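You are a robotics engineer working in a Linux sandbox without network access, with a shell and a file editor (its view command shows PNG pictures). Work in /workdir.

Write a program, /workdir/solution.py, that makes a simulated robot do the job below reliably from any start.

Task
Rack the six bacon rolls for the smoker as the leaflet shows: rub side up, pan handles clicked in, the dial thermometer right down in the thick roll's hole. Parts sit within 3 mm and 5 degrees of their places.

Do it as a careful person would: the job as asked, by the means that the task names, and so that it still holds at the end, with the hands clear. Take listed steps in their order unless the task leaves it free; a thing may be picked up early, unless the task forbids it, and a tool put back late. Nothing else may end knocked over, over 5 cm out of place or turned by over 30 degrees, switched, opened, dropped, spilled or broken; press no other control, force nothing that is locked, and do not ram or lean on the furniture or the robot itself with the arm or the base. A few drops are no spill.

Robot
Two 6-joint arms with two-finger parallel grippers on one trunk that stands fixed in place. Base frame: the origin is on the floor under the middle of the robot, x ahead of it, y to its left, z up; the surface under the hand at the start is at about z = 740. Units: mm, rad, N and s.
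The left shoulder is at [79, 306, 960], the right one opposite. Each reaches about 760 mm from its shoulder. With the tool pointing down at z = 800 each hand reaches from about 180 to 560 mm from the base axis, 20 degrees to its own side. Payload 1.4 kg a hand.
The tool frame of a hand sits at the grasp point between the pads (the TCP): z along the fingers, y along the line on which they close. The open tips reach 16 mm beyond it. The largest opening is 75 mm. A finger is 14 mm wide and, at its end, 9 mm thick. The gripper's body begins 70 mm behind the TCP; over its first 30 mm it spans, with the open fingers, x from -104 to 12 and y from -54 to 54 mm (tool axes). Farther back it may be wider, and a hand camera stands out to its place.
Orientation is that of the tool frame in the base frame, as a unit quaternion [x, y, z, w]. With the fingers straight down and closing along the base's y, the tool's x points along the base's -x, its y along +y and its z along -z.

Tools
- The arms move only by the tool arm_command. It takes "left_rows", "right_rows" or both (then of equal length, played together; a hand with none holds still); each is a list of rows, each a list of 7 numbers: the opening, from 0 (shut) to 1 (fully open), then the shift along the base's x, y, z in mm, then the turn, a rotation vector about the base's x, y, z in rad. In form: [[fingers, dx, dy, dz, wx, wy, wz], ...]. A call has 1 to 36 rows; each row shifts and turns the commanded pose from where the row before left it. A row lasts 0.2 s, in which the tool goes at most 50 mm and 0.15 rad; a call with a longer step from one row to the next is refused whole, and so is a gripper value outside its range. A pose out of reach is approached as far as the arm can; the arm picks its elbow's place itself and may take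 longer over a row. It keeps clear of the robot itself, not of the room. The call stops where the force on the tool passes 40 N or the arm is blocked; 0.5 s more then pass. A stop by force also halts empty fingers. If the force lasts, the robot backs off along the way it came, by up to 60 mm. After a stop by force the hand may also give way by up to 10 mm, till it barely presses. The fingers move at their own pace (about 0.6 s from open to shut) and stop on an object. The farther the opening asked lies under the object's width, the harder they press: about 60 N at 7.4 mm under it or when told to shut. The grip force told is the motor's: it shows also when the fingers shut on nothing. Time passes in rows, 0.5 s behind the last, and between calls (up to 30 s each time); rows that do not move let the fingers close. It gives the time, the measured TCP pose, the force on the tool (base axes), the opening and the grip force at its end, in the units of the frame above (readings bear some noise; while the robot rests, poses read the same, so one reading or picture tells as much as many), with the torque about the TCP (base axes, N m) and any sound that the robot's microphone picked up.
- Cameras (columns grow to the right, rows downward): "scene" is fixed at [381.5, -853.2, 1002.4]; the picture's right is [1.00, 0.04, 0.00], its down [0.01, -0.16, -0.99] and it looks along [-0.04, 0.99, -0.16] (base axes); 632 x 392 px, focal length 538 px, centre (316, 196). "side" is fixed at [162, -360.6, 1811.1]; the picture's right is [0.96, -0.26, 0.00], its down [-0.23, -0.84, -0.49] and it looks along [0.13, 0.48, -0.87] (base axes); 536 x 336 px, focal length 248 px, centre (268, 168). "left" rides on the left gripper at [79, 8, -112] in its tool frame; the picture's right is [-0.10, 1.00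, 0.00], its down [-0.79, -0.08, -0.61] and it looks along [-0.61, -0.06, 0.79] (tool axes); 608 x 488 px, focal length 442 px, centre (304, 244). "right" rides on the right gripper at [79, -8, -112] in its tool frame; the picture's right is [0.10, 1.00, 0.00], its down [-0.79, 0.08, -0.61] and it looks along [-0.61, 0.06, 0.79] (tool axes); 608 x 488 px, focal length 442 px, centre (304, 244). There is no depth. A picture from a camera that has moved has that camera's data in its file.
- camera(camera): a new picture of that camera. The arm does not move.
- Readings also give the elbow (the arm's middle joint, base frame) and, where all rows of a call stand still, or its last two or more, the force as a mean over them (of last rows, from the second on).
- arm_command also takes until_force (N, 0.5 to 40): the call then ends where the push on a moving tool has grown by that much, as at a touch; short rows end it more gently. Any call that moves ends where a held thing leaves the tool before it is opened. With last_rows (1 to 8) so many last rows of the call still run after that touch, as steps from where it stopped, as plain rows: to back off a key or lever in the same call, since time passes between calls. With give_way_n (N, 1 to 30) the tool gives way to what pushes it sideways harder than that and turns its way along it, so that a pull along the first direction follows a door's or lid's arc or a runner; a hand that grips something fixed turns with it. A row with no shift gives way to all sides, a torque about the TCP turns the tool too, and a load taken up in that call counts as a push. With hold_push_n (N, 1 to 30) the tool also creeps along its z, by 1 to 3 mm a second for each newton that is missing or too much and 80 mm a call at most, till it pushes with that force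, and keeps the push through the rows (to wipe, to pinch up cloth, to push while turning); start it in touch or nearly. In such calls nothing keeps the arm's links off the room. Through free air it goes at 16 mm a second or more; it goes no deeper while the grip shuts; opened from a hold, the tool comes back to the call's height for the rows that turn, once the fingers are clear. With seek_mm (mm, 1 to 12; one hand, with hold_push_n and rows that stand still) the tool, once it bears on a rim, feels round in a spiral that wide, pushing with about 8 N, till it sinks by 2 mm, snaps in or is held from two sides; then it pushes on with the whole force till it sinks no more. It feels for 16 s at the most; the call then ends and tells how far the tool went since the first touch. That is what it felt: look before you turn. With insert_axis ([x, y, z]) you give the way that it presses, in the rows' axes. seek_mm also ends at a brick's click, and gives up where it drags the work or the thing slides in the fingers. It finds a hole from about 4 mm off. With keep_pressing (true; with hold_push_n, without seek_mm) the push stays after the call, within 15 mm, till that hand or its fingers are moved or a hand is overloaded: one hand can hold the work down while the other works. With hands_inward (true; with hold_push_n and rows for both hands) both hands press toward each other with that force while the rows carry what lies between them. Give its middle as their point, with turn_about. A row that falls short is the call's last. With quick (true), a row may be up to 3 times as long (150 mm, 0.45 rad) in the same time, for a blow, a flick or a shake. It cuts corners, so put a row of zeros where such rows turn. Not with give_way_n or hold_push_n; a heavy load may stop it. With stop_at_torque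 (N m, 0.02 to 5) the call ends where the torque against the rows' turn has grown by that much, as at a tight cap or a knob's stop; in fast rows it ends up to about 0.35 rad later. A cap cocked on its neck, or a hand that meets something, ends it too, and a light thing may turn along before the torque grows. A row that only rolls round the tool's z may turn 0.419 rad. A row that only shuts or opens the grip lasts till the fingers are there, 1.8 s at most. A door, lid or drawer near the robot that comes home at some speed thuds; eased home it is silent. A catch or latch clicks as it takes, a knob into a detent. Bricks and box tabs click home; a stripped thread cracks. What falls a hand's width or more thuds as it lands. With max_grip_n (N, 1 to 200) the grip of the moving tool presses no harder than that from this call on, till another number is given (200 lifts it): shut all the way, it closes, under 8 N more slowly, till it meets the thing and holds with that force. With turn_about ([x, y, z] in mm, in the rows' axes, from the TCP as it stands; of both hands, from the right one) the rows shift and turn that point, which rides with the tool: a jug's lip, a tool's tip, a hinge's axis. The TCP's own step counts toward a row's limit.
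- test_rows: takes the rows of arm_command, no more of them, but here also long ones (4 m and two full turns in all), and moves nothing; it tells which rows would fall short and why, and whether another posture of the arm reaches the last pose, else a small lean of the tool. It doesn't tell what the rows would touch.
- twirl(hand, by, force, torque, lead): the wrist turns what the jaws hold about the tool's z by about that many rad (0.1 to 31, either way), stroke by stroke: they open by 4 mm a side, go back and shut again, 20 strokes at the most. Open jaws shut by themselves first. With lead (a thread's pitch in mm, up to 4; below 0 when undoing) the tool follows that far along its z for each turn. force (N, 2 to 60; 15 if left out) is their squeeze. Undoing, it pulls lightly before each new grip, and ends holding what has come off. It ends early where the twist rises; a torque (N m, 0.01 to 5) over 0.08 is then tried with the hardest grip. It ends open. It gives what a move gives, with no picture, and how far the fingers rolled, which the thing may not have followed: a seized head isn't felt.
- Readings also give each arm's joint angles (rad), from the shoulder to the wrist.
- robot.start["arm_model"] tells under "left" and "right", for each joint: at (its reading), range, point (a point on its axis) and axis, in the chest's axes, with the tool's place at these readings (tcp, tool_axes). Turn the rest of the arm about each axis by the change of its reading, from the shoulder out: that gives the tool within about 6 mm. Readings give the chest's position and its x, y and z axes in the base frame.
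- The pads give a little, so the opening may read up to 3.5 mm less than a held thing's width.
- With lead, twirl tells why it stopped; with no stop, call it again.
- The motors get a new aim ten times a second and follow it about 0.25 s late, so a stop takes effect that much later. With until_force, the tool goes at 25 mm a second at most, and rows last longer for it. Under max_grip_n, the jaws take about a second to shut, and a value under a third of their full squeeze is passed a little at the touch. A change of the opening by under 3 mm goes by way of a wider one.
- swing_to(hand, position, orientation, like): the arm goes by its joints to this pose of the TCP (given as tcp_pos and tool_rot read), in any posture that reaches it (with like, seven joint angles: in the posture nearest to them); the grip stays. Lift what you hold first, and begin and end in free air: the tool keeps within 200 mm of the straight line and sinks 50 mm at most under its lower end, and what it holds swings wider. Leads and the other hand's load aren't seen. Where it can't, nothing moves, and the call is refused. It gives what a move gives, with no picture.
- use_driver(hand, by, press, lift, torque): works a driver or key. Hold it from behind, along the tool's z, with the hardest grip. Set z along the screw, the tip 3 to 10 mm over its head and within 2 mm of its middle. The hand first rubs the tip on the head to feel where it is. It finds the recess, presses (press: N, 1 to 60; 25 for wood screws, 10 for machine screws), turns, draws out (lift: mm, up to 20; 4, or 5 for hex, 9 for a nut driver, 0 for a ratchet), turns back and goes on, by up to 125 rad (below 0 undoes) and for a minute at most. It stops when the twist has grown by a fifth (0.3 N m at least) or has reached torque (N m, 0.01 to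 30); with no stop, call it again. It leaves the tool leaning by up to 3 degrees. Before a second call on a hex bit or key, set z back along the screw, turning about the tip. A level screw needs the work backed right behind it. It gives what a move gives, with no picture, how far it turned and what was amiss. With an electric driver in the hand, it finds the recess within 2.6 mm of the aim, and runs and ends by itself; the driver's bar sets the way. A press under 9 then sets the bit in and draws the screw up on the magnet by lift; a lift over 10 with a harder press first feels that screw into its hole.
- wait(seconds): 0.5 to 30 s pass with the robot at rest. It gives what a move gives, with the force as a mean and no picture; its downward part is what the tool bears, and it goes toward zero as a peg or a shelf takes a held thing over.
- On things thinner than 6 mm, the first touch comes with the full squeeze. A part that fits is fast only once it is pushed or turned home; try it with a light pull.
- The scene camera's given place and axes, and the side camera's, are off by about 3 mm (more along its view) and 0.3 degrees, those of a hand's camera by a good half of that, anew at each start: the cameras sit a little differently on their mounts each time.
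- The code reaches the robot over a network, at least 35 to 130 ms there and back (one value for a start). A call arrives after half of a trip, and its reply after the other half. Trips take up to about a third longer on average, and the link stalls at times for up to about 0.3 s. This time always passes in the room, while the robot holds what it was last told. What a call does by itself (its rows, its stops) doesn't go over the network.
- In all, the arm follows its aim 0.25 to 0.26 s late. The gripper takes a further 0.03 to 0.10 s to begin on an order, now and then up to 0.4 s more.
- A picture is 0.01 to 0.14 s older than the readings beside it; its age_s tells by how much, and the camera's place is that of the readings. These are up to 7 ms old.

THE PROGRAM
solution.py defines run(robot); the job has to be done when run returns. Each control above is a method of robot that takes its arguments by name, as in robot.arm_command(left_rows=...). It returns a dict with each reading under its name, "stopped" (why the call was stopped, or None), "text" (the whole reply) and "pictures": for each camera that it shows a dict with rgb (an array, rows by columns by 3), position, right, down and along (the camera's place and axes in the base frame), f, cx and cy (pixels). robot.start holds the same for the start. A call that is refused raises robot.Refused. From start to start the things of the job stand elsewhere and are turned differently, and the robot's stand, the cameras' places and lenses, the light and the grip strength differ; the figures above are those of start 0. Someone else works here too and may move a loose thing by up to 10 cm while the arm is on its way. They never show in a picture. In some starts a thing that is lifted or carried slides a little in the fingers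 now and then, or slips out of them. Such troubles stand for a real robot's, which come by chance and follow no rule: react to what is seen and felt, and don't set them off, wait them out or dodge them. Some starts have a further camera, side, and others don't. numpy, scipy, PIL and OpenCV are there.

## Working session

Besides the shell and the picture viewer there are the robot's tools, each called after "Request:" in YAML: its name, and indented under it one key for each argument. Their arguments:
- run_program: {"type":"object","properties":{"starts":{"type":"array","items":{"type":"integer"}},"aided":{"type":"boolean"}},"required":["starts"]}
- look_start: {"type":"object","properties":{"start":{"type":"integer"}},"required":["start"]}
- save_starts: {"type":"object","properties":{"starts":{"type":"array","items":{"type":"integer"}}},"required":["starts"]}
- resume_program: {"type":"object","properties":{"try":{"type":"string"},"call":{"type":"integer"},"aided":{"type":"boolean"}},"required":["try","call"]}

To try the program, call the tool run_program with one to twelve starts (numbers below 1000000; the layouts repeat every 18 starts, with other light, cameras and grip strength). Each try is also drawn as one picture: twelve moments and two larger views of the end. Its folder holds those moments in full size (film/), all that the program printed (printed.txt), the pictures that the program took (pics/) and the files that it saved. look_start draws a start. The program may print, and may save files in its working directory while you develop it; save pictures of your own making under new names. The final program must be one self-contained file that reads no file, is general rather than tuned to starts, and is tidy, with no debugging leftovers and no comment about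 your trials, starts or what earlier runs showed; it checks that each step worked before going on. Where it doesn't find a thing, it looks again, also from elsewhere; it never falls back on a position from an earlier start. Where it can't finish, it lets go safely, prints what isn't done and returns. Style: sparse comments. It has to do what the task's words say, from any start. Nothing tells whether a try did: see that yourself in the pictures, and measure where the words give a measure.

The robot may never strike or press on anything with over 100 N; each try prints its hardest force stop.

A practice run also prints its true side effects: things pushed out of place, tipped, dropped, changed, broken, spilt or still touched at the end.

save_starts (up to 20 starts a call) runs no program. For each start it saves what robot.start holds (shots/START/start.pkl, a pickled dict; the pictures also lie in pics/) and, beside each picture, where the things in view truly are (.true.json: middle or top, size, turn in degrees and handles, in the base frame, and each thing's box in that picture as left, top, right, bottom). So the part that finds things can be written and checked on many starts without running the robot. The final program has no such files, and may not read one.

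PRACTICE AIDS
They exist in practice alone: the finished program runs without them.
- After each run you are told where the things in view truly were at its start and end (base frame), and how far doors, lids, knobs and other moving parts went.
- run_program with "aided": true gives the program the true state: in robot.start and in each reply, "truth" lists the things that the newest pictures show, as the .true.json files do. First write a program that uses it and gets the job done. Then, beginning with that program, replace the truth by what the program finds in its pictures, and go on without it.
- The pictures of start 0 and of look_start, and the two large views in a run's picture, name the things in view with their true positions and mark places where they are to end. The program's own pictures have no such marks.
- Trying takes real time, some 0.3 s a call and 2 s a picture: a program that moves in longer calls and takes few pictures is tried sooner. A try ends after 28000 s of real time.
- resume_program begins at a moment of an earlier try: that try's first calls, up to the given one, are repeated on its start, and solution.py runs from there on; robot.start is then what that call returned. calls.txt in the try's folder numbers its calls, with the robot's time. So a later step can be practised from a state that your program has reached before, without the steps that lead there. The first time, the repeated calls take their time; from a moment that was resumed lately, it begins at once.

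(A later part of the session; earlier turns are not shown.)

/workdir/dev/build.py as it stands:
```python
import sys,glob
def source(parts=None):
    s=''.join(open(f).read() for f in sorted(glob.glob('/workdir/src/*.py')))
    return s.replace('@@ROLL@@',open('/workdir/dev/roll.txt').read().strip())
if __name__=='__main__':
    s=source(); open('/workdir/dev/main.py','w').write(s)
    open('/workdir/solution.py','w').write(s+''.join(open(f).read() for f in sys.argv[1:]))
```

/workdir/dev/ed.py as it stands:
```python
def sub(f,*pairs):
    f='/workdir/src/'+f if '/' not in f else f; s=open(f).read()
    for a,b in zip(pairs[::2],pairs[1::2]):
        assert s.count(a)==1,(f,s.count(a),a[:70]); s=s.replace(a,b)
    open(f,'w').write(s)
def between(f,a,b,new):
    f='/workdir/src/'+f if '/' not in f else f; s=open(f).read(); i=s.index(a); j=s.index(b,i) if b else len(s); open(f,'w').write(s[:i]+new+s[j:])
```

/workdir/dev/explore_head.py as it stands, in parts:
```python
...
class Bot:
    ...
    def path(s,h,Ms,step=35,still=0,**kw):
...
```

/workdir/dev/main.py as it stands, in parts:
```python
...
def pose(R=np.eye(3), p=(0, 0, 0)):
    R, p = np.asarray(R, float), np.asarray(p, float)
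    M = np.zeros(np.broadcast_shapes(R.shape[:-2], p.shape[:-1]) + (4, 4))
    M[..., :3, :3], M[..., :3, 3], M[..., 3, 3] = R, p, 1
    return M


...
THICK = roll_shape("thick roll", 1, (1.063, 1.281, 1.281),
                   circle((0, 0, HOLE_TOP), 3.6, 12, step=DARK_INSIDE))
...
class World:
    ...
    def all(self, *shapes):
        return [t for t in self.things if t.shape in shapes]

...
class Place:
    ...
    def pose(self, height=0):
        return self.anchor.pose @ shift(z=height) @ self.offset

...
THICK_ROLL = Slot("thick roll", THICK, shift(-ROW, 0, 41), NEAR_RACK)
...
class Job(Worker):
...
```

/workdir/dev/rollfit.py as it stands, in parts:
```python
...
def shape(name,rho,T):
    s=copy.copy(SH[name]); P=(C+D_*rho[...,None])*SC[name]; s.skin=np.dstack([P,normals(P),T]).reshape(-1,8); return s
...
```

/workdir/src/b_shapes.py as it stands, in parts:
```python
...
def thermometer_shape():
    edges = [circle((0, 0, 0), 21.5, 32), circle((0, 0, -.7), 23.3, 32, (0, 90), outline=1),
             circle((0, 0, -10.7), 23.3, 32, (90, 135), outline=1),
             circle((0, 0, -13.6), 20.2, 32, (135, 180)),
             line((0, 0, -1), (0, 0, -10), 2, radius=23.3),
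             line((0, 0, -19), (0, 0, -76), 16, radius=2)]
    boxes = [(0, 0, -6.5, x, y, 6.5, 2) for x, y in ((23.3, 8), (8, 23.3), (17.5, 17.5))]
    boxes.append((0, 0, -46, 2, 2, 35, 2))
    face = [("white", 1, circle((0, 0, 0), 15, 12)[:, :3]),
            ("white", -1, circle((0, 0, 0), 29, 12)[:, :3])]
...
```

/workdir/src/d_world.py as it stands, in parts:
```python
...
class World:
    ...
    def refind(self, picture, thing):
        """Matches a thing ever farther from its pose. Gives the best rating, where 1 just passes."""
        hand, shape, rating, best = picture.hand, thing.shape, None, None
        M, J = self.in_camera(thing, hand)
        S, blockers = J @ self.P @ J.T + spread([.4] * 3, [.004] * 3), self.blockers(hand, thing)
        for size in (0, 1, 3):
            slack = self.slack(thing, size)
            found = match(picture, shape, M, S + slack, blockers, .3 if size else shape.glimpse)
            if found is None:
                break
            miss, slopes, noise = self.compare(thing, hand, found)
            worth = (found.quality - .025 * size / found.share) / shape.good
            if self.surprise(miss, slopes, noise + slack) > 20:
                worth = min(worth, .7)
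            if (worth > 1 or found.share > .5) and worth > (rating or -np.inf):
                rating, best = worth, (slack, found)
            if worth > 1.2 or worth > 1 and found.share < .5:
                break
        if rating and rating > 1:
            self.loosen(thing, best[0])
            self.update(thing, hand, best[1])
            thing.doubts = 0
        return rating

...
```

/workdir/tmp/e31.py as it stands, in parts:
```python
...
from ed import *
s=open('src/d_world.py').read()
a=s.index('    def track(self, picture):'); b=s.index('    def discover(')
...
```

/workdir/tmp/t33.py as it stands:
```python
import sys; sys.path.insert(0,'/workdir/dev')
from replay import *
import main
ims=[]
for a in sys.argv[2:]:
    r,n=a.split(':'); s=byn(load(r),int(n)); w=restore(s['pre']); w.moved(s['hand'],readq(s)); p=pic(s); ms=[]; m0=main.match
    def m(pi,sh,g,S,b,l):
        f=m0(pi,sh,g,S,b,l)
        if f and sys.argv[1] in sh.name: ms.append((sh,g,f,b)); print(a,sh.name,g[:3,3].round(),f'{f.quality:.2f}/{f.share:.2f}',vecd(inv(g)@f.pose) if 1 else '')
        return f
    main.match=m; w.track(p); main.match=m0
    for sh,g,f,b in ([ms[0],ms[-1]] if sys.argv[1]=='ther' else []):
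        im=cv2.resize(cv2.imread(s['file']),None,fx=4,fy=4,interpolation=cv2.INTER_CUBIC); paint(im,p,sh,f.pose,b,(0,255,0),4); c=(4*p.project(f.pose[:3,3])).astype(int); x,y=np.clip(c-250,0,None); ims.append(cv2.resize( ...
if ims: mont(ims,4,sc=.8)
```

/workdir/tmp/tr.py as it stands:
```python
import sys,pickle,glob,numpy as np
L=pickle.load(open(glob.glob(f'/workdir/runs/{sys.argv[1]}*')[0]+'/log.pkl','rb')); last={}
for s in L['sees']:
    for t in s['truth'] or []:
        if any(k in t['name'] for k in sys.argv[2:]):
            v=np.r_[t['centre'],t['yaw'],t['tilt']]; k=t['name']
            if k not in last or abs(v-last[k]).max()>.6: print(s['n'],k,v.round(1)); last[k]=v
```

View /workdir/tmp/m.png

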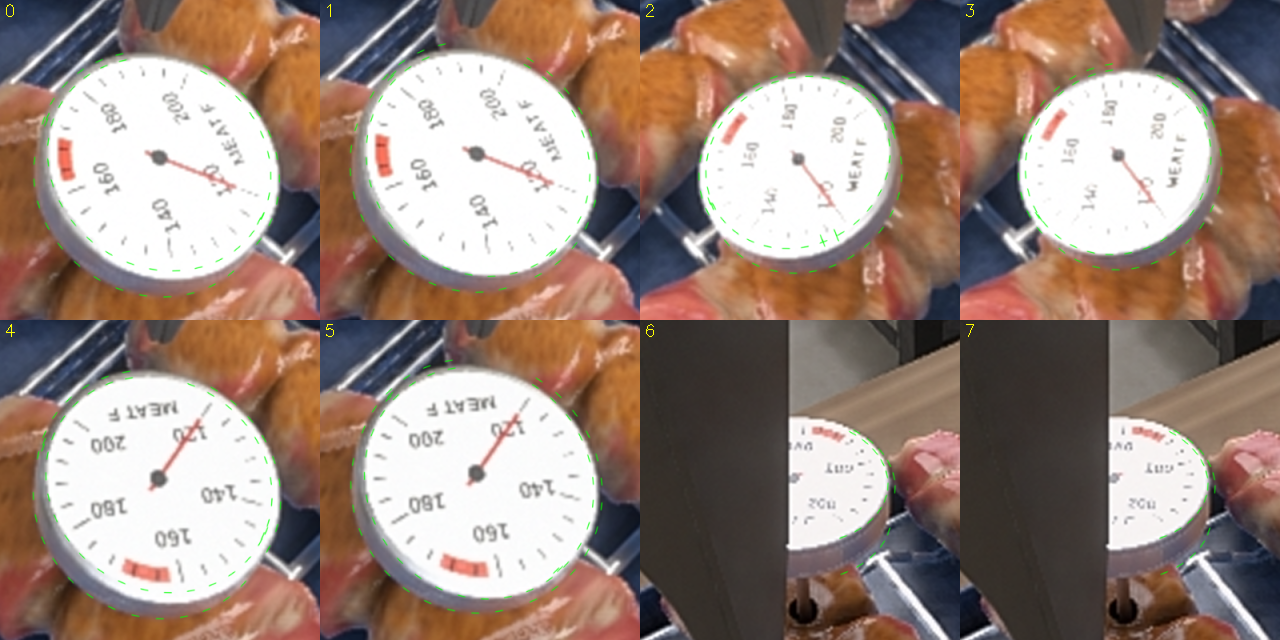

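```bash
cd /workdir && python tmp/t33.py handle 026_start17:259 026_start17:265 026_start17:273| cut -c1-150;  python tmp/t33.py thick 029_start16:275 029_start16:277 029_start16:281 029_start16:284 029_start16:289 029_start16:301 | cut -c1-150; sed -i 's/edges = \[circle((0, 0, 0), 21.5, 32), /edges = [circle((0, 0, 0), 21.5, 14), /' src/b_shapes.py; python tmp/t33.py ther 029_start15:404 026_start10:339 029_start15:338 029_start15:341 029_start16:277 029_start16:10 029_start16:19
```

```text
026_start17:259 handle [ -1. -10. 143.] 0.80/0.60 [ 0.3  -0.74 -2.72 -2.3   0.25 -0.17]
026_start17:259 handle [ -1. -10. 143.] 0.68/0.56 [ 2.09  0.09  0.41 -0.26 -3.44  0.75]
026_start17:259 handle [ -1. -10. 143.] 0.81/0.60 [ 0.3  -0.76 -2.78 -2.36  0.34 -0.16]
026_start17:265 handle [ -1. -11. 141.] 0.63/0.56 [-0.04 -0.22 -0.68 -1.09  0.04  0.14]
026_start17:265 handle [ -1. -11. 141.] 0.80/0.60 [-1.89 -0.97 -3.56 -2.42  3.7  -0.67]
026_start17:273 handle [ -1. -11. 141.] 0.67/0.57 [-0.19 -0.33 -1.04 -1.21  0.82  0.03]
026_start17:273 handle [ -1. -11. 141.] 0.78/0.60 [-1.69 -0.94 -3.41 -2.22  3.84 -0.7 ]
029_start16:275 thick roll [-10. -53. 192.] 0.38/0.93 [ 0.19  0.77  0.68 -0.62  0.95 -0.53]
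029_start16:275 thick roll [-10. -53. 192.] 0.38/0.90 [-0.67  0.75  0.78  2.37  0.82 -4.82]
029_start16:275 thick roll [-10. -53. 192.] 0.74/0.64 [ -4.04  14.4    6.57 -16.07   0.15   0.12]
029_start16:277 thick roll [  3. -54. 205.] 0.62/0.97 [ 2.59  0.34 -1.52 -3.92 -2.33  2.19]
029_start16:277 thick roll [  3. -54. 205.] 0.62/0.97 [ 2.56  0.08 -1.49 -6.12 -3.03  2.88]
029_start16:277 thick roll [  3. -54. 205.] 0.74/0.96 [  1.99   1.34  -0.83 -26.45  -1.84   2.35]
029_start16:281 thick roll [  0. -12. 148.] 0.61/1.00 [ 1.99  0.02 -0.97 -2.11 -0.41  2.63]
029_start16:281 thick roll [  0. -12. 148.] 0.64/1.00 [  1.39   0.51  -1.22 -12.65   0.17   1.74]
029_start16:281 thick roll [  0. -12. 148.] 0.66/1.00 [  4.99   2.47  -2.14 -12.89  -1.13   2.68]
029_start16:284 thick roll [ -1. -54. 205.] 0.69/0.99 [-1.38 -1.94  1.22 -5.38  0.02  1.63]
029_start16:284 thick roll [ -1. -54. 205.] 0.77/0.98 [ -0.71  -1.51  -0.2  -11.33  -1.07  -0.09]
029_start16:284 thick roll [ -1. -54. 205.] 0.80/0.96 [ -0.11  -3.    -0.35 -16.23  -1.97  -1.75]
029_start16:289 thick roll [  0. -12. 147.] 0.74/0.99 [ 0.56 -1.35  0.14 -3.9   0.65 -0.78]
029_start16:289 thick roll [  0. -12. 147.] 0.79/0.99 [ 0.73 -1.82 -0.91 -9.82 -0.31 -1.19]
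029_start16:301 thick roll [  3. -46. 197.] 0.26/1.00 [ 0.42 -0.83 -2.15  1.46  0.34  1.82]
029_start16:301 thick roll [  3. -46. 197.] 0.42/0.98 [ 0.77 -6.27 -5.18 14.84  0.32  2.39]
029_start16:301 thick roll [  3. -46. 197.] 0.80/0.93 [  0.14  -9.63 -14.21  26.62  -0.33  -0.27]
029_start15:404 thermometer [-43. -50. 221.] 0.76/0.67 [-0.61 -0.77  1.26  0.07  0.35 -0.01]
026_start10:339 thermometer [ 44. -61. 269.] 0.73/0.73 [-1.68  2.24  3.21 -1.52 -1.13  0.05]
029_start15:338 thermometer [-40. -51. 218.] 0.75/0.69 [-0.73  0.07  1.35  1.43 -0.63 -0.  ]
029_start15:341 thermometer [ 31.  27. 276.] 0.69/0.25 [-14.54  -3.42 -15.68  -1.94   5.08  -0.03]
029_start16:277 thermometer [ 27.  77. 313.] 0.88/0.75 [ 1.26  0.26  0.13 -1.11  0.01  0.  ]Traceback (most recent call last):
  File "/workdir/tmp/t33.py", line 12, in <module>
    for sh,g,f,b in ([ms[0],ms[-1]] if sys.argv[1]=='ther' else []):
                      ~~^^^
IndexError: list index out of range
```

```bash
cd /workdir && python - <<'EOF'
import sys; sys.path.insert(0,'dev')
from ed import *
sub('src/d_world.py','''        hand, shape, rating, best = picture.hand, thing.shape, None, None
''','''        hand, shape, rating, best = picture.hand, thing.shape, 0, None
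''','''            worth = (found.quality - .025 * size / found.share) / shape.good
''','''            worth = max(found.quality - .025 * size / found.share, .01) / shape.good
''','''worth > (rating or -np.inf):''','''worth > rating + .06 * (rating > 1):''','''        if rating and rating > 1:''','''        if rating > 1:''',
'''"""Matches a thing ever farther from its pose. Gives the best rating, where 1 just passes."""''','''"""Matches a thing ever farther from its pose. Rates it: 0 not in sight, over 1 there."""''')
EOF
cat tmp/drop.py; cat dev/resume.py; grep -c "slipped out" runs/02[3469]*/printed.txt runs/019*/printed.txt 2>/dev/null | grep -v ":0"; cat runs/0*/printed.txt | grep -h "slipped" | sort | uniq -c
```

```text
SHORT = True
if SHORT:
    STEPS[:] = STEPS[3:]; SLOTS[:] = sum(STEPS, []); STEPS[0][0].on = None
DROPS = {THERMOMETER: 1, HANDLE: 2}
_put2 = Job.put
def put2(self, t, p, *a):
    w = self.world; hand = t.holder; done = self.__dict__.setdefault('dropped', [])
    if p.final and t not in done and sum(u.shape is t.shape for u in done) < DROPS.get(t.shape, 0):
        done.append(t); rng = np.random.default_rng(int(abs(t.pose[:3, 3]).sum() * 1e4) % 100000)
        q = joint_path(w.joints[hand], w.joints_for(hand, self.tool_over(t, p, t.shape.depth + 30)), 40)
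        self.follow(hand, forward(hand, q[1:int(rng.integers(14, 40))]), 26)
        note('DROP', t.shape.name, w.where(t)[:3, 3]); self.set_fingers(hand, 75); w.hand_over(t, None); t.lost = True
        raise Mishap('dropped on purpose')
    return _put2(self, t, p, *a)
Job.put = put2
"""python dev/resume.py RUN CALL [body.py]: solution.py that goes on from an arm call of a run"""
import sys,pickle,base64,zlib,glob,build
run,call=sys.argv[1],int(sys.argv[2]); L=pickle.load(open(glob.glob(f'/workdir/runs/{run}*')[0]+'/log.pkl','rb'))
s=[s for s in L['sees'] if s['n']<=call][-1]; lens={}; mount={}
for u in L['sees']: lens[u['hand']]=u['data']; mount[u['hand']]=u.get('mount')
fing={}
for n,name,kw,r in L['calls']:
    if n<=call:
        for h in ('left','right'):
            if h+'_rows' in kw: fing[h]=kw[h+'_rows'][-1][0]
blob=base64.b64encode(zlib.compress(pickle.dumps((s['post'],lens,mount,fing)))).decode()
body=open(sys.argv[3]).read() if len(sys.argv)>3 else 'def body(job): job.finish()\n'
open('/workdir/solution.py','w').write(build.source()+open('/workdir/dev/tail.py').read()+f'''
BLOB="{blob}"
{body}
def _run(robot):
    import base64,zlib
    s,lens,mount,fing=pickle.loads(zlib.decompress(base64.b64decode(BLOB)))
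    robot.start=dict(robot.start,pictures={{h:dict(lens[h],rgb=np.zeros((488,608,3),np.uint8)) for h in SIDE}})
    job=Job(robot); w=job.world; job.mount={{h:CAMERA[h] if mount[h] is None else mount[h] for h in SIDE}}; job.fingers.update(fing)
    SH={{s.name:s for s in (PAN,RACK_BOARD,MEAT_BOARD,RACK,HANDLE,THERMOMETER,SLIM,THICK)}}
    w.error,w.P,w.fences=s['error'],s['P'].astype(float),list(s['fences'])
    w.things=[Thing(SH[n],M.copy(),*(54+12*i+np.arange(12).reshape(2,6)),*s['extra'][i][:2],holder=h,lost=l) for i,(n,M,h,l) in enumerate(s['things'])]
    for t in w.things:
        if t.holder: t.width=job.width(t.holder)
    job.done={{sl:t for sl in SLOTS for t in w.all(sl.shape) if not t.holder and not t.lost and job.miss(t,sl)<1}}
    body(job)
''')
runs/024_start8/printed.txt:2
runs/026_start14/printed.txt:1
runs/029_start14/printed.txt:1
      1 near left roll: the slim roll slipped out
      3 near rack: the rack slipped out
      1 thick roll: the thick roll slipped out
```

```bash
cd /workdir && python dev/build.py dev/tail.py tmp/drop.py
```

```text
(no output)
```

Request:
run_program:
  starts: [0,1,2,3,5,9]
  aided: true

```text
start 0: the program ran to its end; ended at 371 s after 306 calls; force stops 0; side effects: none; picture: runs/030_start0/film.png
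truly, at the start (base frame, mm): blue drip pan middle [415.0, 92.0, 755.0], turned -90.0 degrees; wire cradle rack middle [322.0, -240.0, 763.0], turned -89.0 degrees; wire cradle rack middle [460.0, -237.0, 763.0], turned -89.0 degrees; slim bacon roll middle [339.0, 527.0, 766.0], turned -10.0 degrees; slim bacon roll middle [328.0, 392.0, 768.0], turned -93.0 degrees; slim bacon roll middle [331.0, 310.0, 768.0], turned -89.0 degrees; slim bacon roll middle [465.0, 310.0, 768.0], turned -92.0 degrees; slim bacon roll middle [467.0, 389.0, 768.0], turned -87.0 degrees; thick bacon roll middle [541.0, 547.0, 767.0], turned -78.0 degrees; dial meat thermometer middle [565.0, 302.0, 798.0], turned -90.0 degrees; red pan handle middle [555.0, -160.0, 795.0], turned 1.0 degrees; red pan handle middle [558.0, -310.0, 795.0], turned 1.0 degrees; white meat board middle [430.0, 392.0, 780.0], turned -90.0 degrees; rack board middle [420.0, -238.0, 758.0], turned -89.0 degrees
truly, at the end (base frame, mm): blue drip pan middle [415.0, 92.0, 755.0], turned -90.0 degrees; wire cradle rack middle [322.0, -240.0, 763.0], turned -89.0 degrees; wire cradle rack middle [460.0, -237.0, 763.0], turned -89.0 degrees; slim bacon roll middle [339.0, 527.0, 766.0], turned -10.0 degrees; slim bacon roll middle [328.0, 392.0, 768.0], turned -93.0 degrees; slim bacon roll middle [331.0, 310.0, 768.0], turned -89.0 degrees; slim bacon roll middle [465.0, 310.0, 768.0], turned -92.0 degrees; slim bacon roll middle [467.0, 389.0, 768.0], turned -87.0 degrees; thick bacon roll middle [535.0, 450.0, 773.0], turned -90.0 degrees; dial meat thermometer middle [565.0, 302.0, 798.0], turned -90.0 degrees; red pan handle middle [555.0, -160.0, 795.0], turned 1.0 degrees; red pan handle middle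 [558.0, -310.0, 795.0], turned 1.0 degrees; white meat board middle [430.0, 392.0, 780.0], turned -90.0 degrees; rack board middle [420.0, -238.0, 758.0], turned -89.0 degrees
Stopped: too many tries. Not done: thermometer, left handle, right handle

start 1: the program ran to its end; ended at 383 s after 319 calls; force stops 0; side effects: none; picture: runs/030_start1/film.png
truly, at the start (base frame, mm): blue drip pan middle [415.0, 42.0, 755.0], turned -90.0 degrees; wire cradle rack middle [327.0, -275.0, 763.0], turned -90.0 degrees; wire cradle rack middle [465.0, -274.0, 763.0], turned -90.0 degrees; slim bacon roll middle [295.0, 459.0, 768.0], turned -79.0 degrees; slim bacon roll middle [328.0, 342.0, 768.0], turned -93.0 degrees; slim bacon roll middle [331.0, 260.0, 768.0], turned -89.0 degrees; slim bacon roll middle [465.0, 260.0, 768.0], turned -92.0 degrees; slim bacon roll middle [467.0, 339.0, 768.0], turned -87.0 degrees; thick bacon roll middle [488.0, 501.0, 767.0], turned -64.0 degrees; dial meat thermometer middle [565.0, 252.0, 798.0], turned -90.0 degrees; red pan handle middle [561.0, -198.0, 795.0], turned 0.0 degrees; red pan handle middle [562.0, -348.0, 795.0], turned 0.0 degrees; white meat board middle [430.0, 342.0, 780.0], turned -90.0 degrees; rack board middle [425.0, -274.0, 758.0], turned -90.0 degrees
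truly, at the end (base frame, mm): blue drip pan middle [415.0, 42.0, 755.0], turned -90.0 degrees; wire cradle rack middle [327.0, -275.0, 763.0], turned -90.0 degrees; wire cradle rack middle [465.0, -274.0, 763.0], turned -90.0 degrees; slim bacon roll middle [295.0, 459.0, 768.0], turned -79.0 degrees; slim bacon roll middle [328.0, 342.0, 768.0], turned -93.0 degrees; slim bacon roll middle [331.0, 260.0, 768.0], turned -89.0 degrees; slim bacon roll middle [465.0, 260.0, 768.0], turned -92.0 degrees; slim bacon roll middle [467.0, 339.0, 768.0], turned -87.0 degrees; thick bacon roll middle [535.0, 401.0, 773.0], turned -91.0 degrees; dial meat thermometer middle [565.0, 252.0, 798.0], turned -90.0 degrees; red pan handle middle [561.0, -198.0, 795.0], turned 0.0 degrees; red pan handle middle [562.0, -348.0, 795.0], turned 0.0 degrees; white meat board middle [430.0, 342.0, 780.0], turned -90.0 degrees; rack board middle [425.0, -274.0, 758.0], turned -90.0 degrees
truly, parts that move: smoker chimney cap turns from 0 (shut) to 100 (open) degrees: 100 at the start, 100 to 100 on the way, 100 at the end; smoker lid turns from 0 (shut) to 102 (open) degrees: -0 at the start, -0 to -0 on the way, -0 at the end
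Stopped: too many tries. Not done: thermometer, left handle, right handle

start 2: the program ran to its end; ended at 431 s after 323 calls; force stops 0; side effects: none; picture: runs/030_start2/film.png
truly, at the start (base frame, mm): blue drip pan middle [365.0, 42.0, 755.0], turned -90.0 degrees; wire cradle rack middle [278.0, -297.0, 763.0], turned -90.0 degrees; wire cradle rack middle [416.0, -296.0, 763.0], turned -90.0 degrees; slim bacon roll middle [265.0, 459.0, 768.0], turned -144.0 degrees; slim bacon roll middle [280.0, 342.0, 768.0], turned -93.0 degrees; slim bacon roll middle [283.0, 260.0, 768.0], turned -89.0 degrees; slim bacon roll middle [417.0, 261.0, 768.0], turned -92.0 degrees; slim bacon roll middle [419.0, 340.0, 768.0], turned -87.0 degrees; thick bacon roll middle [463.0, 483.0, 770.0], turned -174.0 degrees; dial meat thermometer middle [517.0, 253.0, 798.0], turned -90.0 degrees; red pan handle middle [512.0, -220.0, 795.0], turned 0.0 degrees; red pan handle middle [513.0, -370.0, 795.0], turned 0.0 degrees; rack board middle [376.0, -296.0, 758.0], turned -90.0 degrees; white meat board middle [382.0, 343.0, 780.0], turned -90.0 degrees
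truly, at the end (base frame, mm): blue drip pan middle [365.0, 42.0, 755.0], turned -90.0 degrees; wire cradle rack middle [278.0, -297.0, 763.0], turned -90.0 degrees; wire cradle rack middle [416.0, -296.0, 763.0], turned -90.0 degrees; slim bacon roll middle [265.0, 459.0, 768.0], turned -144.0 degrees; slim bacon roll middle [280.0, 342.0, 768.0], turned -93.0 degrees; slim bacon roll middle [283.0, 260.0, 768.0], turned -89.0 degrees; slim bacon roll middle [417.0, 261.0, 768.0], turned -92.0 degrees; slim bacon roll middle [419.0, 340.0, 768.0], turned -87.0 degrees; thick bacon roll middle [489.0, 404.0, 773.0], turned 92.0 degrees; dial meat thermometer middle [517.0, 253.0, 798.0], turned -90.0 degrees; red pan handle middle [512.0, -220.0, 795.0], turned 0.0 degrees; red pan handle middle [513.0, -370.0, 795.0], turned 0.0 degrees; white meat board middle [382.0, 343.0, 780.0], turned -90.0 degrees; rack board middle [376.0, -296.0, 758.0], turned -90.0 degrees
truly, parts that move: smoker lid turns from 0 (shut) to 102 (open) degrees: -0 at the start, -0 to -0 on the way, -0 at the end; smoker chimney cap turns from 0 (shut) to 100 (open) degrees: 100 at the start, 100 to 100 on the way, 100 at the end
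Stopped: too many tries. Not done: thermometer, left handle, right handle

start 3: the program ran to its end; ended at 410 s after 302 calls; force stops 0; side effects: none; picture: runs/030_start3/film.png
truly, at the start (base frame, mm): blue drip pan middle [315.0, 42.0, 755.0], turned -90.0 degrees; wire cradle rack middle [230.0, -267.0, 763.0], turned -89.0 degrees; wire cradle rack middle [368.0, -265.0, 763.0], turned -89.0 degrees; slim bacon roll middle [229.0, 455.0, 768.0], turned -12.0 degrees; slim bacon roll middle [208.0, 348.0, 768.0], turned -95.0 degrees; slim bacon roll middle [208.0, 266.0, 768.0], turned -91.0 degrees; slim bacon roll middle [342.0, 262.0, 768.0], turned -94.0 degrees; slim bacon roll middle [347.0, 341.0, 768.0], turned -89.0 degrees; thick bacon roll middle [353.0, 423.0, 773.0], turned -93.0 degrees; dial meat thermometer middle [442.0, 250.0, 798.0], turned -92.0 degrees; red pan handle middle [463.0, -189.0, 795.0], turned 1.0 degrees; red pan handle middle [465.0, -339.0, 795.0], turned 1.0 degrees; rack board middle [328.0, -266.0, 758.0], turned -89.0 degrees; white meat board middle [310.0, 345.0, 780.0], turned -92.0 degrees
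truly, at the end (base frame, mm): blue drip pan middle [315.0, 42.0, 755.0], turned -90.0 degrees; wire cradle rack middle [230.0, -267.0, 763.0], turned -89.0 degrees; wire cradle rack middle [368.0, -265.0, 763.0], turned -89.0 degrees; slim bacon roll middle [229.0, 455.0, 768.0], turned -12.0 degrees; slim bacon roll middle [208.0, 348.0, 768.0], turned -95.0 degrees; slim bacon roll middle [208.0, 266.0, 768.0], turned -91.0 degrees; slim bacon roll middle [342.0, 262.0, 768.0], turned -94.0 degrees; slim bacon roll middle [347.0, 341.0, 768.0], turned -89.0 degrees; thick bacon roll middle [416.0, 401.0, 773.0], turned -93.0 degrees; dial meat thermometer middle [442.0, 250.0, 798.0], turned -92.0 degrees; red pan handle middle [463.0, -189.0, 795.0], turned 1.0 degrees; red pan handle middle [465.0, -339.0, 795.0], turned 1.0 degrees; white meat board middle [310.0, 345.0, 780.0], turned -92.0 degrees; rack board middle [328.0, -266.0, 758.0], turned -89.0 degrees
Stopped: too many tries. Not done: thermometer, left handle, right handle

start 5: the program ran to its end; ended at 370 s after 291 calls; force stops 0; side effects: none; picture: runs/030_start5/film.png
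truly, at the start (base frame, mm): blue drip pan middle [365.0, -58.0, 755.0], turned -90.0 degrees; wire cradle rack middle [279.0, -406.0, 763.0], turned -88.0 degrees; wire cradle rack middle [416.0, -401.0, 763.0], turned -88.0 degrees; slim bacon roll middle [298.0, 426.0, 764.0], turned -43.0 degrees; slim bacon roll middle [306.0, 281.0, 768.0], turned -93.0 degrees; slim bacon roll middle [308.0, 199.0, 768.0], turned -89.0 degrees; slim bacon roll middle [442.0, 198.0, 768.0], turned -92.0 degrees; slim bacon roll middle [445.0, 277.0, 768.0], turned -87.0 degrees; thick bacon roll middle [493.0, 426.0, 769.0], turned 125.0 degrees; dial meat thermometer middle [542.0, 189.0, 798.0], turned -90.0 degrees; red pan handle middle [510.0, -323.0, 795.0], turned 2.0 degrees; red pan handle middle [515.0, -473.0, 795.0], turned 2.0 degrees; rack board middle [376.0, -403.0, 758.0], turned -88.0 degrees; white meat board middle [408.0, 280.0, 780.0], turned -90.0 degrees
truly, at the end (base frame, mm): blue drip pan middle [365.0, -58.0, 755.0], turned -90.0 degrees; wire cradle rack middle [279.0, -406.0, 763.0], turned -88.0 degrees; wire cradle rack middle [416.0, -401.0, 763.0], turned -88.0 degrees; slim bacon roll middle [298.0, 427.0, 764.0], turned -43.0 degrees; slim bacon roll middle [306.0, 281.0, 768.0], turned -93.0 degrees; slim bacon roll middle [308.0, 199.0, 768.0], turned -89.0 degrees; slim bacon roll middle [442.0, 198.0, 768.0], turned -92.0 degrees; slim bacon roll middle [445.0, 277.0, 768.0], turned -87.0 degrees; thick bacon roll middle [379.0, 340.0, 773.0], turned 90.0 degrees; dial meat thermometer middle [542.0, 189.0, 798.0], turned -90.0 degrees; red pan handle middle [510.0, -323.0, 795.0], turned 2.0 degrees; red pan handle middle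 [515.0, -473.0, 795.0], turned 2.0 degrees; rack board middle [376.0, -403.0, 758.0], turned -88.0 degrees; white meat board middle [408.0, 280.0, 780.0], turned -90.0 degrees
truly, parts that move: brown takeout box left inner wall turns from 90 (shut) to 0 (open) degrees: 0 at the start, 0 to 0 on the way, 0 at the end; brown takeout box left front ear turns from 90 (shut) to 0 (open) degrees: -0 at the start, -0 to -0 on the way, -0 at the end
Stopped: too many tries. Not done: thermometer, left handle, right handle

start 9: the program ran to its end; ended at 374 s after 300 calls; force stops 0; side effects: none; picture: runs/030_start9/film.png
truly, at the start (base frame, mm): blue drip pan middle [465.0, -8.0, 755.0], turned -90.0 degrees; wire cradle rack middle [374.0, -340.0, 763.0], turned -93.0 degrees; wire cradle rack middle [511.0, -347.0, 763.0], turned -93.0 degrees; slim bacon roll middle [383.0, 428.0, 765.0], turned 124.0 degrees; slim bacon roll middle [378.0, 292.0, 768.0], turned -93.0 degrees; slim bacon roll middle [381.0, 210.0, 768.0], turned -89.0 degrees; slim bacon roll middle [515.0, 210.0, 768.0], turned -92.0 degrees; slim bacon roll middle [517.0, 289.0, 768.0], turned -87.0 degrees; thick bacon roll middle [520.0, 372.0, 773.0], turned -91.0 degrees; dial meat thermometer middle [615.0, 202.0, 798.0], turned -90.0 degrees; red pan handle middle [611.0, -277.0, 795.0], turned -3.0 degrees; red pan handle middle [604.0, -426.0, 795.0], turned -3.0 degrees; white meat board middle [480.0, 292.0, 780.0], turned -90.0 degrees
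truly, at the end (base frame, mm): blue drip pan middle [465.0, -8.0, 755.0], turned -90.0 degrees; wire cradle rack middle [374.0, -340.0, 763.0], turned -93.0 degrees; wire cradle rack middle [511.0, -347.0, 763.0], turned -93.0 degrees; slim bacon roll middle [383.0, 428.0, 765.0], turned 124.0 degrees; slim bacon roll middle [378.0, 292.0, 768.0], turned -93.0 degrees; slim bacon roll middle [381.0, 210.0, 768.0], turned -89.0 degrees; slim bacon roll middle [515.0, 210.0, 768.0], turned -92.0 degrees; slim bacon roll middle [517.0, 289.0, 768.0], turned -87.0 degrees; thick bacon roll middle [585.0, 350.0, 773.0], turned -91.0 degrees; dial meat thermometer middle [615.0, 202.0, 798.0], turned -90.0 degrees; red pan handle middle [611.0, -277.0, 795.0], turned -3.0 degrees; red pan handle middle [604.0, -426.0, 795.0], turned -3.0 degrees; rack board middle [471.0, -345.0, 758.0], turned -93.0 degrees; white meat board middle [480.0, 292.0, 780.0], turned -90.0 degrees; smoker lid middle [61.0, 799.0, 872.0], turned to -0.0 degrees (shut 0.0, open 102.0)
truly, parts that move: smoker lid turns from 0 (shut) to 102 (open) degrees: -0 at the start, -0 to -0 on the way, -0 at the end
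thermometer: the thick roll has moved
Stopped: too many tries. Not done: thermometer, left handle, right handle
```

```bash
cd /workdir && python - <<'EOF'
import sys; sys.path.insert(0,'dev')
from ed import *
sub('tmp/drop.py','''STEPS[0][0].on = None
''','''STEPS[0][0].on = None
    _finish, _miss = Job.finish, Job.miss
    def finish(self): self.done[THICK_ROLL] = self.world.all(THICK)[0]; _finish(self)
    Job.finish = finish; Job.miss = lambda self, t, s: 0 if s is THICK_ROLL else _miss(self, t, s)
''')
EOF
python dev/build.py dev/tail.py tmp/drop.py; grep -h "^ #" runs/030_start*/notes.txt | grep -c '!!'; for s in 0 1 2 3 5 9; do grep -n -m1 "WORK_ON" runs/030_start$s/notes.txt; done
```

```text
6
11:WORK_ON thermometer
16:WORK_ON thermometer
15:WORK_ON thermometer
13:WORK_ON thermometer
12:WORK_ON thermometer
13:WORK_ON thermometer
```

Request:
run_program:
  starts: [0,2,3,5,9]
  aided: true

```text
start 0: the program ran to its end; ended at 736 s after 213 calls; force stops 0; side effects: none; picture: runs/031_start0/film.png
truly, at the start (base frame, mm): blue drip pan middle [415.0, 92.0, 755.0], turned -90.0 degrees; wire cradle rack middle [322.0, -240.0, 763.0], turned -89.0 degrees; wire cradle rack middle [460.0, -237.0, 763.0], turned -89.0 degrees; slim bacon roll middle [339.0, 527.0, 766.0], turned -10.0 degrees; slim bacon roll middle [328.0, 392.0, 768.0], turned -93.0 degrees; slim bacon roll middle [331.0, 310.0, 768.0], turned -89.0 degrees; slim bacon roll middle [465.0, 310.0, 768.0], turned -92.0 degrees; slim bacon roll middle [467.0, 389.0, 768.0], turned -87.0 degrees; thick bacon roll middle [541.0, 547.0, 767.0], turned -78.0 degrees; dial meat thermometer middle [565.0, 302.0, 798.0], turned -90.0 degrees; red pan handle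 middle [555.0, -160.0, 795.0], turned 1.0 degrees; red pan handle middle [558.0, -310.0, 795.0], turned 1.0 degrees; white meat board middle [430.0, 392.0, 780.0], turned -90.0 degrees; rack board middle [420.0, -238.0, 758.0], turned -89.0 degrees
truly, at the end (base frame, mm): blue drip pan middle [415.0, 92.0, 755.0], turned -90.0 degrees; wire cradle rack middle [322.0, -240.0, 763.0], turned -89.0 degrees; wire cradle rack middle [460.0, -237.0, 763.0], turned -89.0 degrees; slim bacon roll middle [339.0, 527.0, 766.0], turned -10.0 degrees; slim bacon roll middle [328.0, 392.0, 768.0], turned -93.0 degrees; slim bacon roll middle [331.0, 310.0, 768.0], turned -89.0 degrees; slim bacon roll middle [465.0, 310.0, 768.0], turned -92.0 degrees; slim bacon roll middle [467.0, 389.0, 768.0], turned -87.0 degrees; thick bacon roll middle [541.0, 547.0, 767.0], turned -78.0 degrees; dial meat thermometer middle [397.0, 153.0, 769.0], turned 91.0 degrees; red pan handle middle [555.0, -160.0, 795.0], turned 1.0 degrees; red pan handle middle [558.0, -310.0, 795.0], turned 1.0 degrees; white meat board middle [430.0, 392.0, 780.0], turned -90.0 degrees; rack board middle [420.0, -238.0, 758.0], turned -89.0 degrees
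truly, parts that move: smoker lid turns from 0 (shut) to 102 (open) degrees: -0 at the start, -0 to -0 on the way, -0 at the end
thermometer: the thermometer is gone
thermometer: the thermometer is gone
thermometer: the thermometer is gone
Stopped: not found: thermometer. Not done: thermometer, left handle, right handle

start 2: the program ran to its end; ended at 728 s after 371 calls; force stops 0; side effects: none; picture: runs/031_start2/film.png
truly, at the start (base frame, mm): blue drip pan middle [365.0, 42.0, 755.0], turned -90.0 degrees; wire cradle rack middle [278.0, -297.0, 763.0], turned -90.0 degrees; wire cradle rack middle [416.0, -296.0, 763.0], turned -90.0 degrees; slim bacon roll middle [265.0, 459.0, 768.0], turned -144.0 degrees; slim bacon roll middle [280.0, 342.0, 768.0], turned -93.0 degrees; slim bacon roll middle [283.0, 260.0, 768.0], turned -89.0 degrees; slim bacon roll middle [417.0, 261.0, 768.0], turned -92.0 degrees; slim bacon roll middle [419.0, 340.0, 768.0], turned -87.0 degrees; thick bacon roll middle [463.0, 483.0, 770.0], turned -174.0 degrees; dial meat thermometer middle [517.0, 253.0, 798.0], turned -90.0 degrees; red pan handle middle [512.0, -220.0, 795.0], turned 0.0 degrees; red pan handle middle [513.0, -370.0, 795.0], turned 0.0 degrees; rack board middle [376.0, -296.0, 758.0], turned -90.0 degrees; white meat board middle [382.0, 343.0, 780.0], turned -90.0 degrees
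truly, at the end (base frame, mm): blue drip pan middle [365.0, 42.0, 755.0], turned -90.0 degrees; wire cradle rack middle [274.0, -296.0, 763.0], turned -90.0 degrees; wire cradle rack middle [412.0, -296.0, 763.0], turned -90.0 degrees; slim bacon roll middle [261.0, 456.0, 768.0], turned -156.0 degrees; slim bacon roll middle [274.0, 320.0, 768.0], turned -95.0 degrees; slim bacon roll middle [283.0, 260.0, 768.0], turned -89.0 degrees; slim bacon roll middle [417.0, 261.0, 768.0], turned -92.0 degrees; slim bacon roll middle [420.0, 332.0, 768.0], turned -83.0 degrees; thick bacon roll middle [455.0, 482.0, 770.0], turned -168.0 degrees; dial meat thermometer middle [454.0, 488.0, 799.0], turned -157.0 degrees; red pan handle middle [525.0, -98.0, 747.0], turned -39.0 degrees; red pan handle middle [559.0, -360.0, 763.0], turned 170.0 degrees; white meat board middle [382.0, 343.0, 780.0], turned -90.0 degrees; rack board middle [372.0, -296.0, 758.0], turned -90.0 degrees
truly, parts that move: smoker lid turns from 0 (shut) to 102 (open) degrees: -0 at the start, -0 to -0 on the way, -0 at the end; smoker chimney cap turns from 0 (shut) to 100 (open) degrees: 100 at the start, 100 to 100 on the way, 100 at the end
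thermometer: dropped on purpose
thermometer: the thermometer does not go down
thermometer: it does not sit right
thermometer: the thermometer is gone
thermometer: found no way to take the thermometer
thermometer: the thermometer is gone
thermometer: the hand met something
thermometer: the thermometer does not go down
left handle: dropped on purpose
left handle: dropped on purpose
left handle: the handle does not go down
Stopped: found no place for the handle. Not done: left handle, right handle

start 3: the program ran to its end; ended at 396 s after 106 calls; force stops 0; side effects: none; picture: runs/031_start3/film.png
truly, at the start (base frame, mm): blue drip pan middle [315.0, 42.0, 755.0], turned -90.0 degrees; wire cradle rack middle [230.0, -267.0, 763.0], turned -89.0 degrees; wire cradle rack middle [368.0, -265.0, 763.0], turned -89.0 degrees; slim bacon roll middle [229.0, 455.0, 768.0], turned -12.0 degrees; slim bacon roll middle [208.0, 348.0, 768.0], turned -95.0 degrees; slim bacon roll middle [208.0, 266.0, 768.0], turned -91.0 degrees; slim bacon roll middle [342.0, 262.0, 768.0], turned -94.0 degrees; slim bacon roll middle [347.0, 341.0, 768.0], turned -89.0 degrees; thick bacon roll middle [353.0, 423.0, 773.0], turned -93.0 degrees; dial meat thermometer middle [442.0, 250.0, 798.0], turned -92.0 degrees; red pan handle middle [463.0, -189.0, 795.0], turned 1.0 degrees; red pan handle middle [465.0, -339.0, 795.0], turned 1.0 degrees; rack board middle [328.0, -266.0, 758.0], turned -89.0 degrees; white meat board middle [310.0, 345.0, 780.0], turned -92.0 degrees
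truly, at the end (base frame, mm): blue drip pan middle [315.0, 42.0, 755.0], turned -90.0 degrees; wire cradle rack middle [230.0, -267.0, 763.0], turned -89.0 degrees; wire cradle rack middle [368.0, -265.0, 763.0], turned -89.0 degrees; slim bacon roll middle [229.0, 455.0, 768.0], turned -12.0 degrees; slim bacon roll middle [208.0, 348.0, 768.0], turned -95.0 degrees; slim bacon roll middle [208.0, 266.0, 768.0], turned -91.0 degrees; slim bacon roll middle [342.0, 262.0, 768.0], turned -94.0 degrees; slim bacon roll middle [347.0, 341.0, 768.0], turned -89.0 degrees; thick bacon roll middle [353.0, 423.0, 773.0], turned -93.0 degrees; dial meat thermometer middle [494.0, 316.0, 786.0], turned -120.0 degrees; red pan handle middle [463.0, -189.0, 795.0], turned 1.0 degrees; red pan handle middle [465.0, -339.0, 795.0], turned 1.0 degrees; white meat board middle [310.0, 345.0, 780.0], turned -92.0 degrees; rack board middle [328.0, -266.0, 758.0], turned -89.0 degrees
truly, parts that move: smoker lid turns from 0 (shut) to 102 (open) degrees: -0 at the start, -0 to -0 on the way, -0 at the end
thermometer: dropped on purpose
thermometer: found no way to take the thermometer
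thermometer: found no way to take the thermometer
thermometer: found no way to take the thermometer
thermometer: found no way to take the thermometer
Stopped: too many tries. Not done: thermometer, left handle, right handle

start 5: the program ran to its end; ended at 361 s after 170 calls; force stops 0; side effects: none; picture: runs/031_start5/film.png
truly, at the start (base frame, mm): blue drip pan middle [365.0, -58.0, 755.0], turned -90.0 degrees; wire cradle rack middle [279.0, -406.0, 763.0], turned -88.0 degrees; wire cradle rack middle [416.0, -401.0, 763.0], turned -88.0 degrees; slim bacon roll middle [298.0, 426.0, 764.0], turned -43.0 degrees; slim bacon roll middle [306.0, 281.0, 768.0], turned -93.0 degrees; slim bacon roll middle [308.0, 199.0, 768.0], turned -89.0 degrees; slim bacon roll middle [442.0, 198.0, 768.0], turned -92.0 degrees; slim bacon roll middle [445.0, 277.0, 768.0], turned -87.0 degrees; thick bacon roll middle [493.0, 426.0, 769.0], turned 125.0 degrees; dial meat thermometer middle [542.0, 189.0, 798.0], turned -90.0 degrees; red pan handle middle [510.0, -323.0, 795.0], turned 2.0 degrees; red pan handle middle [515.0, -473.0, 795.0], turned 2.0 degrees; rack board middle [376.0, -403.0, 758.0], turned -88.0 degrees; white meat board middle [408.0, 280.0, 780.0], turned -90.0 degrees
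truly, at the end (base frame, mm): blue drip pan middle [365.0, -58.0, 755.0], turned -90.0 degrees; wire cradle rack middle [279.0, -406.0, 763.0], turned -88.0 degrees; wire cradle rack middle [416.0, -401.0, 763.0], turned -88.0 degrees; slim bacon roll middle [306.0, 276.0, 768.0], turned -95.0 degrees; slim bacon roll middle [308.0, 199.0, 768.0], turned -89.0 degrees; slim bacon roll middle [442.0, 198.0, 768.0], turned -92.0 degrees; slim bacon roll middle [444.0, 275.0, 768.0], turned -86.0 degrees; thick bacon roll middle [493.0, 426.0, 769.0], turned 125.0 degrees; dial meat thermometer middle [494.0, 433.0, 798.0], turned 21.0 degrees; red pan handle middle [522.0, -221.0, 758.0], turned 91.0 degrees; red pan handle middle [365.0, 81.0, 789.0], turned -90.0 degrees; rack board middle [376.0, -403.0, 758.0], turned -88.0 degrees; white meat board middle [408.0, 280.0, 780.0], turned -90.0 degrees
truly, parts that move: brown takeout box left inner wall turns from 90 (shut) to 0 (open) degrees: 0 at the start, 0 to 0 on the way, 0 at the end; brown takeout box left outer wall turns from 90 (shut) to 0 (open) degrees: 0 at the start, 0 to 0 on the way, 0 at the end; brown takeout box left front ear turns from 90 (shut) to 0 (open) degrees: -0 at the start, -0 to -0 on the way, -0 at the end; brown takeout box right inner wall turns from 90 (shut) to 0 (open) degrees: 0 at the start, 0 to 0 on the way, 0 at the end; brown takeout box right outer wall turns from 90 (shut) to 0 (open) degrees: 0 at the start, 0 to 0 on the way, 0 at the end
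thermometer: dropped on purpose
thermometer: out of reach
left handle: dropped on purpose
left handle: dropped on purpose
right handle: found no way to take the handle
right handle: found no way to take the handle
right handle: found no way to take the handle
right handle: found no way to take the handle
Stopped: too many tries. Not done: right handle

start 9: the program ran to its end; ended at 648 s after 166 calls; force stops 0; side effects: none; picture: runs/031_start9/film.png
truly, at the start (base frame, mm): blue drip pan middle [465.0, -8.0, 755.0], turned -90.0 degrees; wire cradle rack middle [374.0, -340.0, 763.0], turned -93.0 degrees; wire cradle rack middle [511.0, -347.0, 763.0], turned -93.0 degrees; slim bacon roll middle [383.0, 428.0, 765.0], turned 124.0 degrees; slim bacon roll middle [378.0, 292.0, 768.0], turned -93.0 degrees; slim bacon roll middle [381.0, 210.0, 768.0], turned -89.0 degrees; slim bacon roll middle [515.0, 210.0, 768.0], turned -92.0 degrees; slim bacon roll middle [517.0, 289.0, 768.0], turned -87.0 degrees; thick bacon roll middle [520.0, 372.0, 773.0], turned -91.0 degrees; dial meat thermometer middle [615.0, 202.0, 798.0], turned -90.0 degrees; red pan handle middle [611.0, -277.0, 795.0], turned -3.0 degrees; red pan handle middle [604.0, -426.0, 795.0], turned -3.0 degrees; white meat board middle [480.0, 292.0, 780.0], turned -90.0 degrees
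truly, at the end (base frame, mm): blue drip pan middle [465.0, -8.0, 755.0], turned -90.0 degrees; wire cradle rack middle [374.0, -340.0, 763.0], turned -93.0 degrees; wire cradle rack middle [511.0, -347.0, 763.0], turned -93.0 degrees; slim bacon roll middle [383.0, 428.0, 765.0], turned 124.0 degrees; slim bacon roll middle [378.0, 292.0, 768.0], turned -93.0 degrees; slim bacon roll middle [381.0, 210.0, 768.0], turned -89.0 degrees; slim bacon roll middle [515.0, 210.0, 768.0], turned -92.0 degrees; slim bacon roll middle [517.0, 289.0, 768.0], turned -87.0 degrees; thick bacon roll middle [520.0, 372.0, 773.0], turned -91.0 degrees; dial meat thermometer middle [811.0, 318.0, 753.0], turned 61.0 degrees; red pan handle middle [611.0, -277.0, 795.0], turned -3.0 degrees; red pan handle middle [604.0, -426.0, 795.0], turned -3.0 degrees; rack board middle [471.0, -345.0, 758.0], turned -93.0 degrees; white meat board middle [480.0, 292.0, 780.0], turned -90.0 degrees; smoker lid middle [61.0, 799.0, 872.0], turned to -0.0 degrees (shut 0.0, open 102.0)
truly, parts that move: smoker lid turns from 0 (shut) to 102 (open) degrees: -0 at the start, -0 to -0 on the way, -0 at the end; smoker chimney cap turns from 0 (shut) to 100 (open) degrees: 100 at the start, 100 to 100 on the way, 100 at the end
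thermometer: dropped on purpose
thermometer: the thermometer is gone
Stopped: not found: thermometer. Not done: thermometer, left handle, right handle
```

```bash
cd /workdir && sed -n 9,60p runs/031_start0/notes.txt | cut -c1-240; python tmp/tr.py 031_start0 thermometer
```

```text
 #21 r 0.3s pan 0.93/0.5, slim0 0.86/0.7, slim1 0.87/0.9, slim4 0.90/0.6
 #23 r 1.4s pan 0.90/0.2, rack0 0.96/1.0 (1.8,-0.9,0.5;0,0), rack1 0.96/0.7 (1.8,-1.0,0.5;0,0), handle0 0.79/1.0 (3.4,-1.8,-2.2;0,1), rackB 0.92/0.6**
 #25 r 0.5s pan 0.89/0.6, rack0 0.96/0.7, rack1 0.96/0.9, handle0 0.65/0.2 (2.3,-1.7,-1.6;0,0), rackB 0.97/0.6, handle1 0.92/0.6** (59.9,3.6,5.1;-7,77)
 #27 r 2.0s pan 0.99/0.0, handle1!! 0.51/0.9** (60.1,3.9,4.8;-7,77)
 #29 r 0.7s pan 0.87/0.2, rack0 0.98/0.6, handle0 0.90/0.9, rackB 0.89/0.6**
 #31 r 0.2s rack0 0.98/0.8, handle0 0.88/0.3, rackB 0.90/0.3
 #34 l 0.3s pan 0.91/0.5, rack0 0.98/0.5, rack1 0.98/0.5, handle0 0.85/0.7, rackB 0.95/0.6, handle1 0.91/0.9 (1.9,-2.0,-1.6;0,0)
WORK_ON thermometer
PICK ther left w=47 at [565.4 307.1 837.2] z=[0.38, -0.65, -0.66] y=[0.87, 0.5, 0.0]
 #36 l 0.4s pan 0.76/0.4, rack0 0.92/1.0, rack1 0.98/0.1, handle0 0.74/0.4, rackB 0.80/0.5**, handle1 0.83/0.4 (2.0,-2.0,-1.9;1,0)
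LOCATE ther
 #38 l 0.8s pan 0.92/0.1, slim0 0.67/0.9**, slim1 0.71/0.9**, slim4 0.67/0.9**, ther 0.75/0.8
 #40 l 0.4s pan 0.75/0.4, ther 0.61/0.9**, rack0 0.92/1.0, rack1 0.96/0.2, rackB 0.80/0.6**, handle1 0.85/0.3 (1.9,-1.9,-1.9;1,0)
 #42 l 0.5s pan 0.81/0.3, rack0 0.89/1.0, handle0 0.90/0.3, rackB 0.90/0.6**, handle1 0.85/0.4 (1.4,-1.7,-1.7;1,0)
 #44 l 0.5s pan 0.84/0.3, ther!! 0.39/1.0**, rack0 0.88/0.9, rackB 0.86/0.6**, handle1 0.76/0.3 (1.5,-1.7,-1.7;1,0)
MISHAP the thermometer is gone
BACK_OFF 
WORK_ON thermometer
LOCATE ther
 #47 l 0.4s pan 0.91/0.4, slim0 0.83/0.4, slim1 0.89/1.0, meatB!! 0.32/0.6** (40.6,-42.1,0.1;-90,0), rack0 0.95/0.4, ther 0.73/0.9
PICK ther left w=47 at [565.8 308.  837.6] z=[0.73, -0.19, -0.66] y=[0.26, 0.97, 0.01]
 #49 l 0.2s 
LOCATE ther
 #51 l 0.3s ther 0.67/0.9** (0.6,-0.1,-1.7;0,1)
 #53 l 0.2s 
 #55 l 0.2s 
 #57 l 0.2s ther!! 0.41/1.0** (0.6,-0.1,-1.7;0,1)
MISHAP the thermometer is gone
BACK_OFF 
WORK_ON thermometer
LOCATE ther
 #60 l 0.3s pan 0.97/0.3, slim0 0.81/0.3, slim1 0.87/0.5, ther 0.70/1.0
PICK ther left w=47 at [565.2 308.9 837.8] z=[0.66, 0.39, -0.65] y=[-0.5, 0.87, 0.01]
 #62 l 0.3s meatB 0.90/0.2 (41.1,-42.5,0.1;-90,0)
LOCATE ther
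 #64 l 0.1s ther 0.76/0.9
 #66 l 0.3s meatB 0.90/0.2 (41.3,-42.5,0.1;-90,0)
 #68 l 0.3s meatB 0.89/0.1 (41.2,-42.5,0.1;-90,0)
 #70 l 0.2s meatB 0.78/0.1 (41.2,-42.4,0.1;-90,0), ther!! 0.25/0.9**
MISHAP the thermometer is gone
BACK_OFF 
WORK_ON thermometer
LOCATE ther
 #73 l 0.4s pan 0.96/0.2, slim0 0.91/1.0, slim1 0.89/1.0, slim2 0.88/0.3 (0.2,0.5,-1.1;-0,3), thick 0.78/0.5 (0.9,-0.1,1.2;1,-6), ther 0.68/1.0 (-2.0,-1.0,2.0;0,1)
PICK ther left w=47 at [563.8 306.6 840.3] z=[0.19, 0.74, -0.65] y=[-0.97, 0.26, 0.02]
 #75 l 0.5s slim0 0.79/0.7, thick 0.78/0.9 (1.3,0.9,-0.1;1,-5)
LOCATE ther
 #77 l 0.3s slim0 0.71/0.3, slim1 0.75/1.0, slim2 0.64/0.4 (0.3,0.6,-1.4;-0,3), thick 0.79/0.8 (1.0,-0.2,-0.0;1,-4), meatB 0.91/0.3 (41.9,-42.3,0.1;-90,0), ther 0.91/0.8
 #79 l 0.4s slim0 0.79/0.7, thick 0.78/1.0 (1.0,-0.2,-0.0;1,-4)
 #82 l 0.4s slim0 0.80/0.5, thick 0.77/0.8 (0.8,-0.4,0.1;0,-4)
 #84 l 0.6s slim0 0.80/0.4, thick 0.74/0.8** (0.9,-0.5,0.2;0,-4)
 #87 l 0.2s thick 0.77/1.0 (1.0,-0.6,0.1;0,-4), meatB 1.00/0.1 (41.9,-42.4,0.1;-90,0), ther 0.93/1.0 (0.7,-0.2,0.4;0,1)
4 dial meat thermometer [565. 302. 798. -90.   0.]
87 dial meat thermometer [567. 302. 879. -90.   0.]
89 dial meat thermometer [379. 217. 888. 175.   2.]
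93 dial meat thermometer [380. 215. 864. 175.   0.]
98 dial meat thermometer [397. 153. 769.  91.  94.]
```

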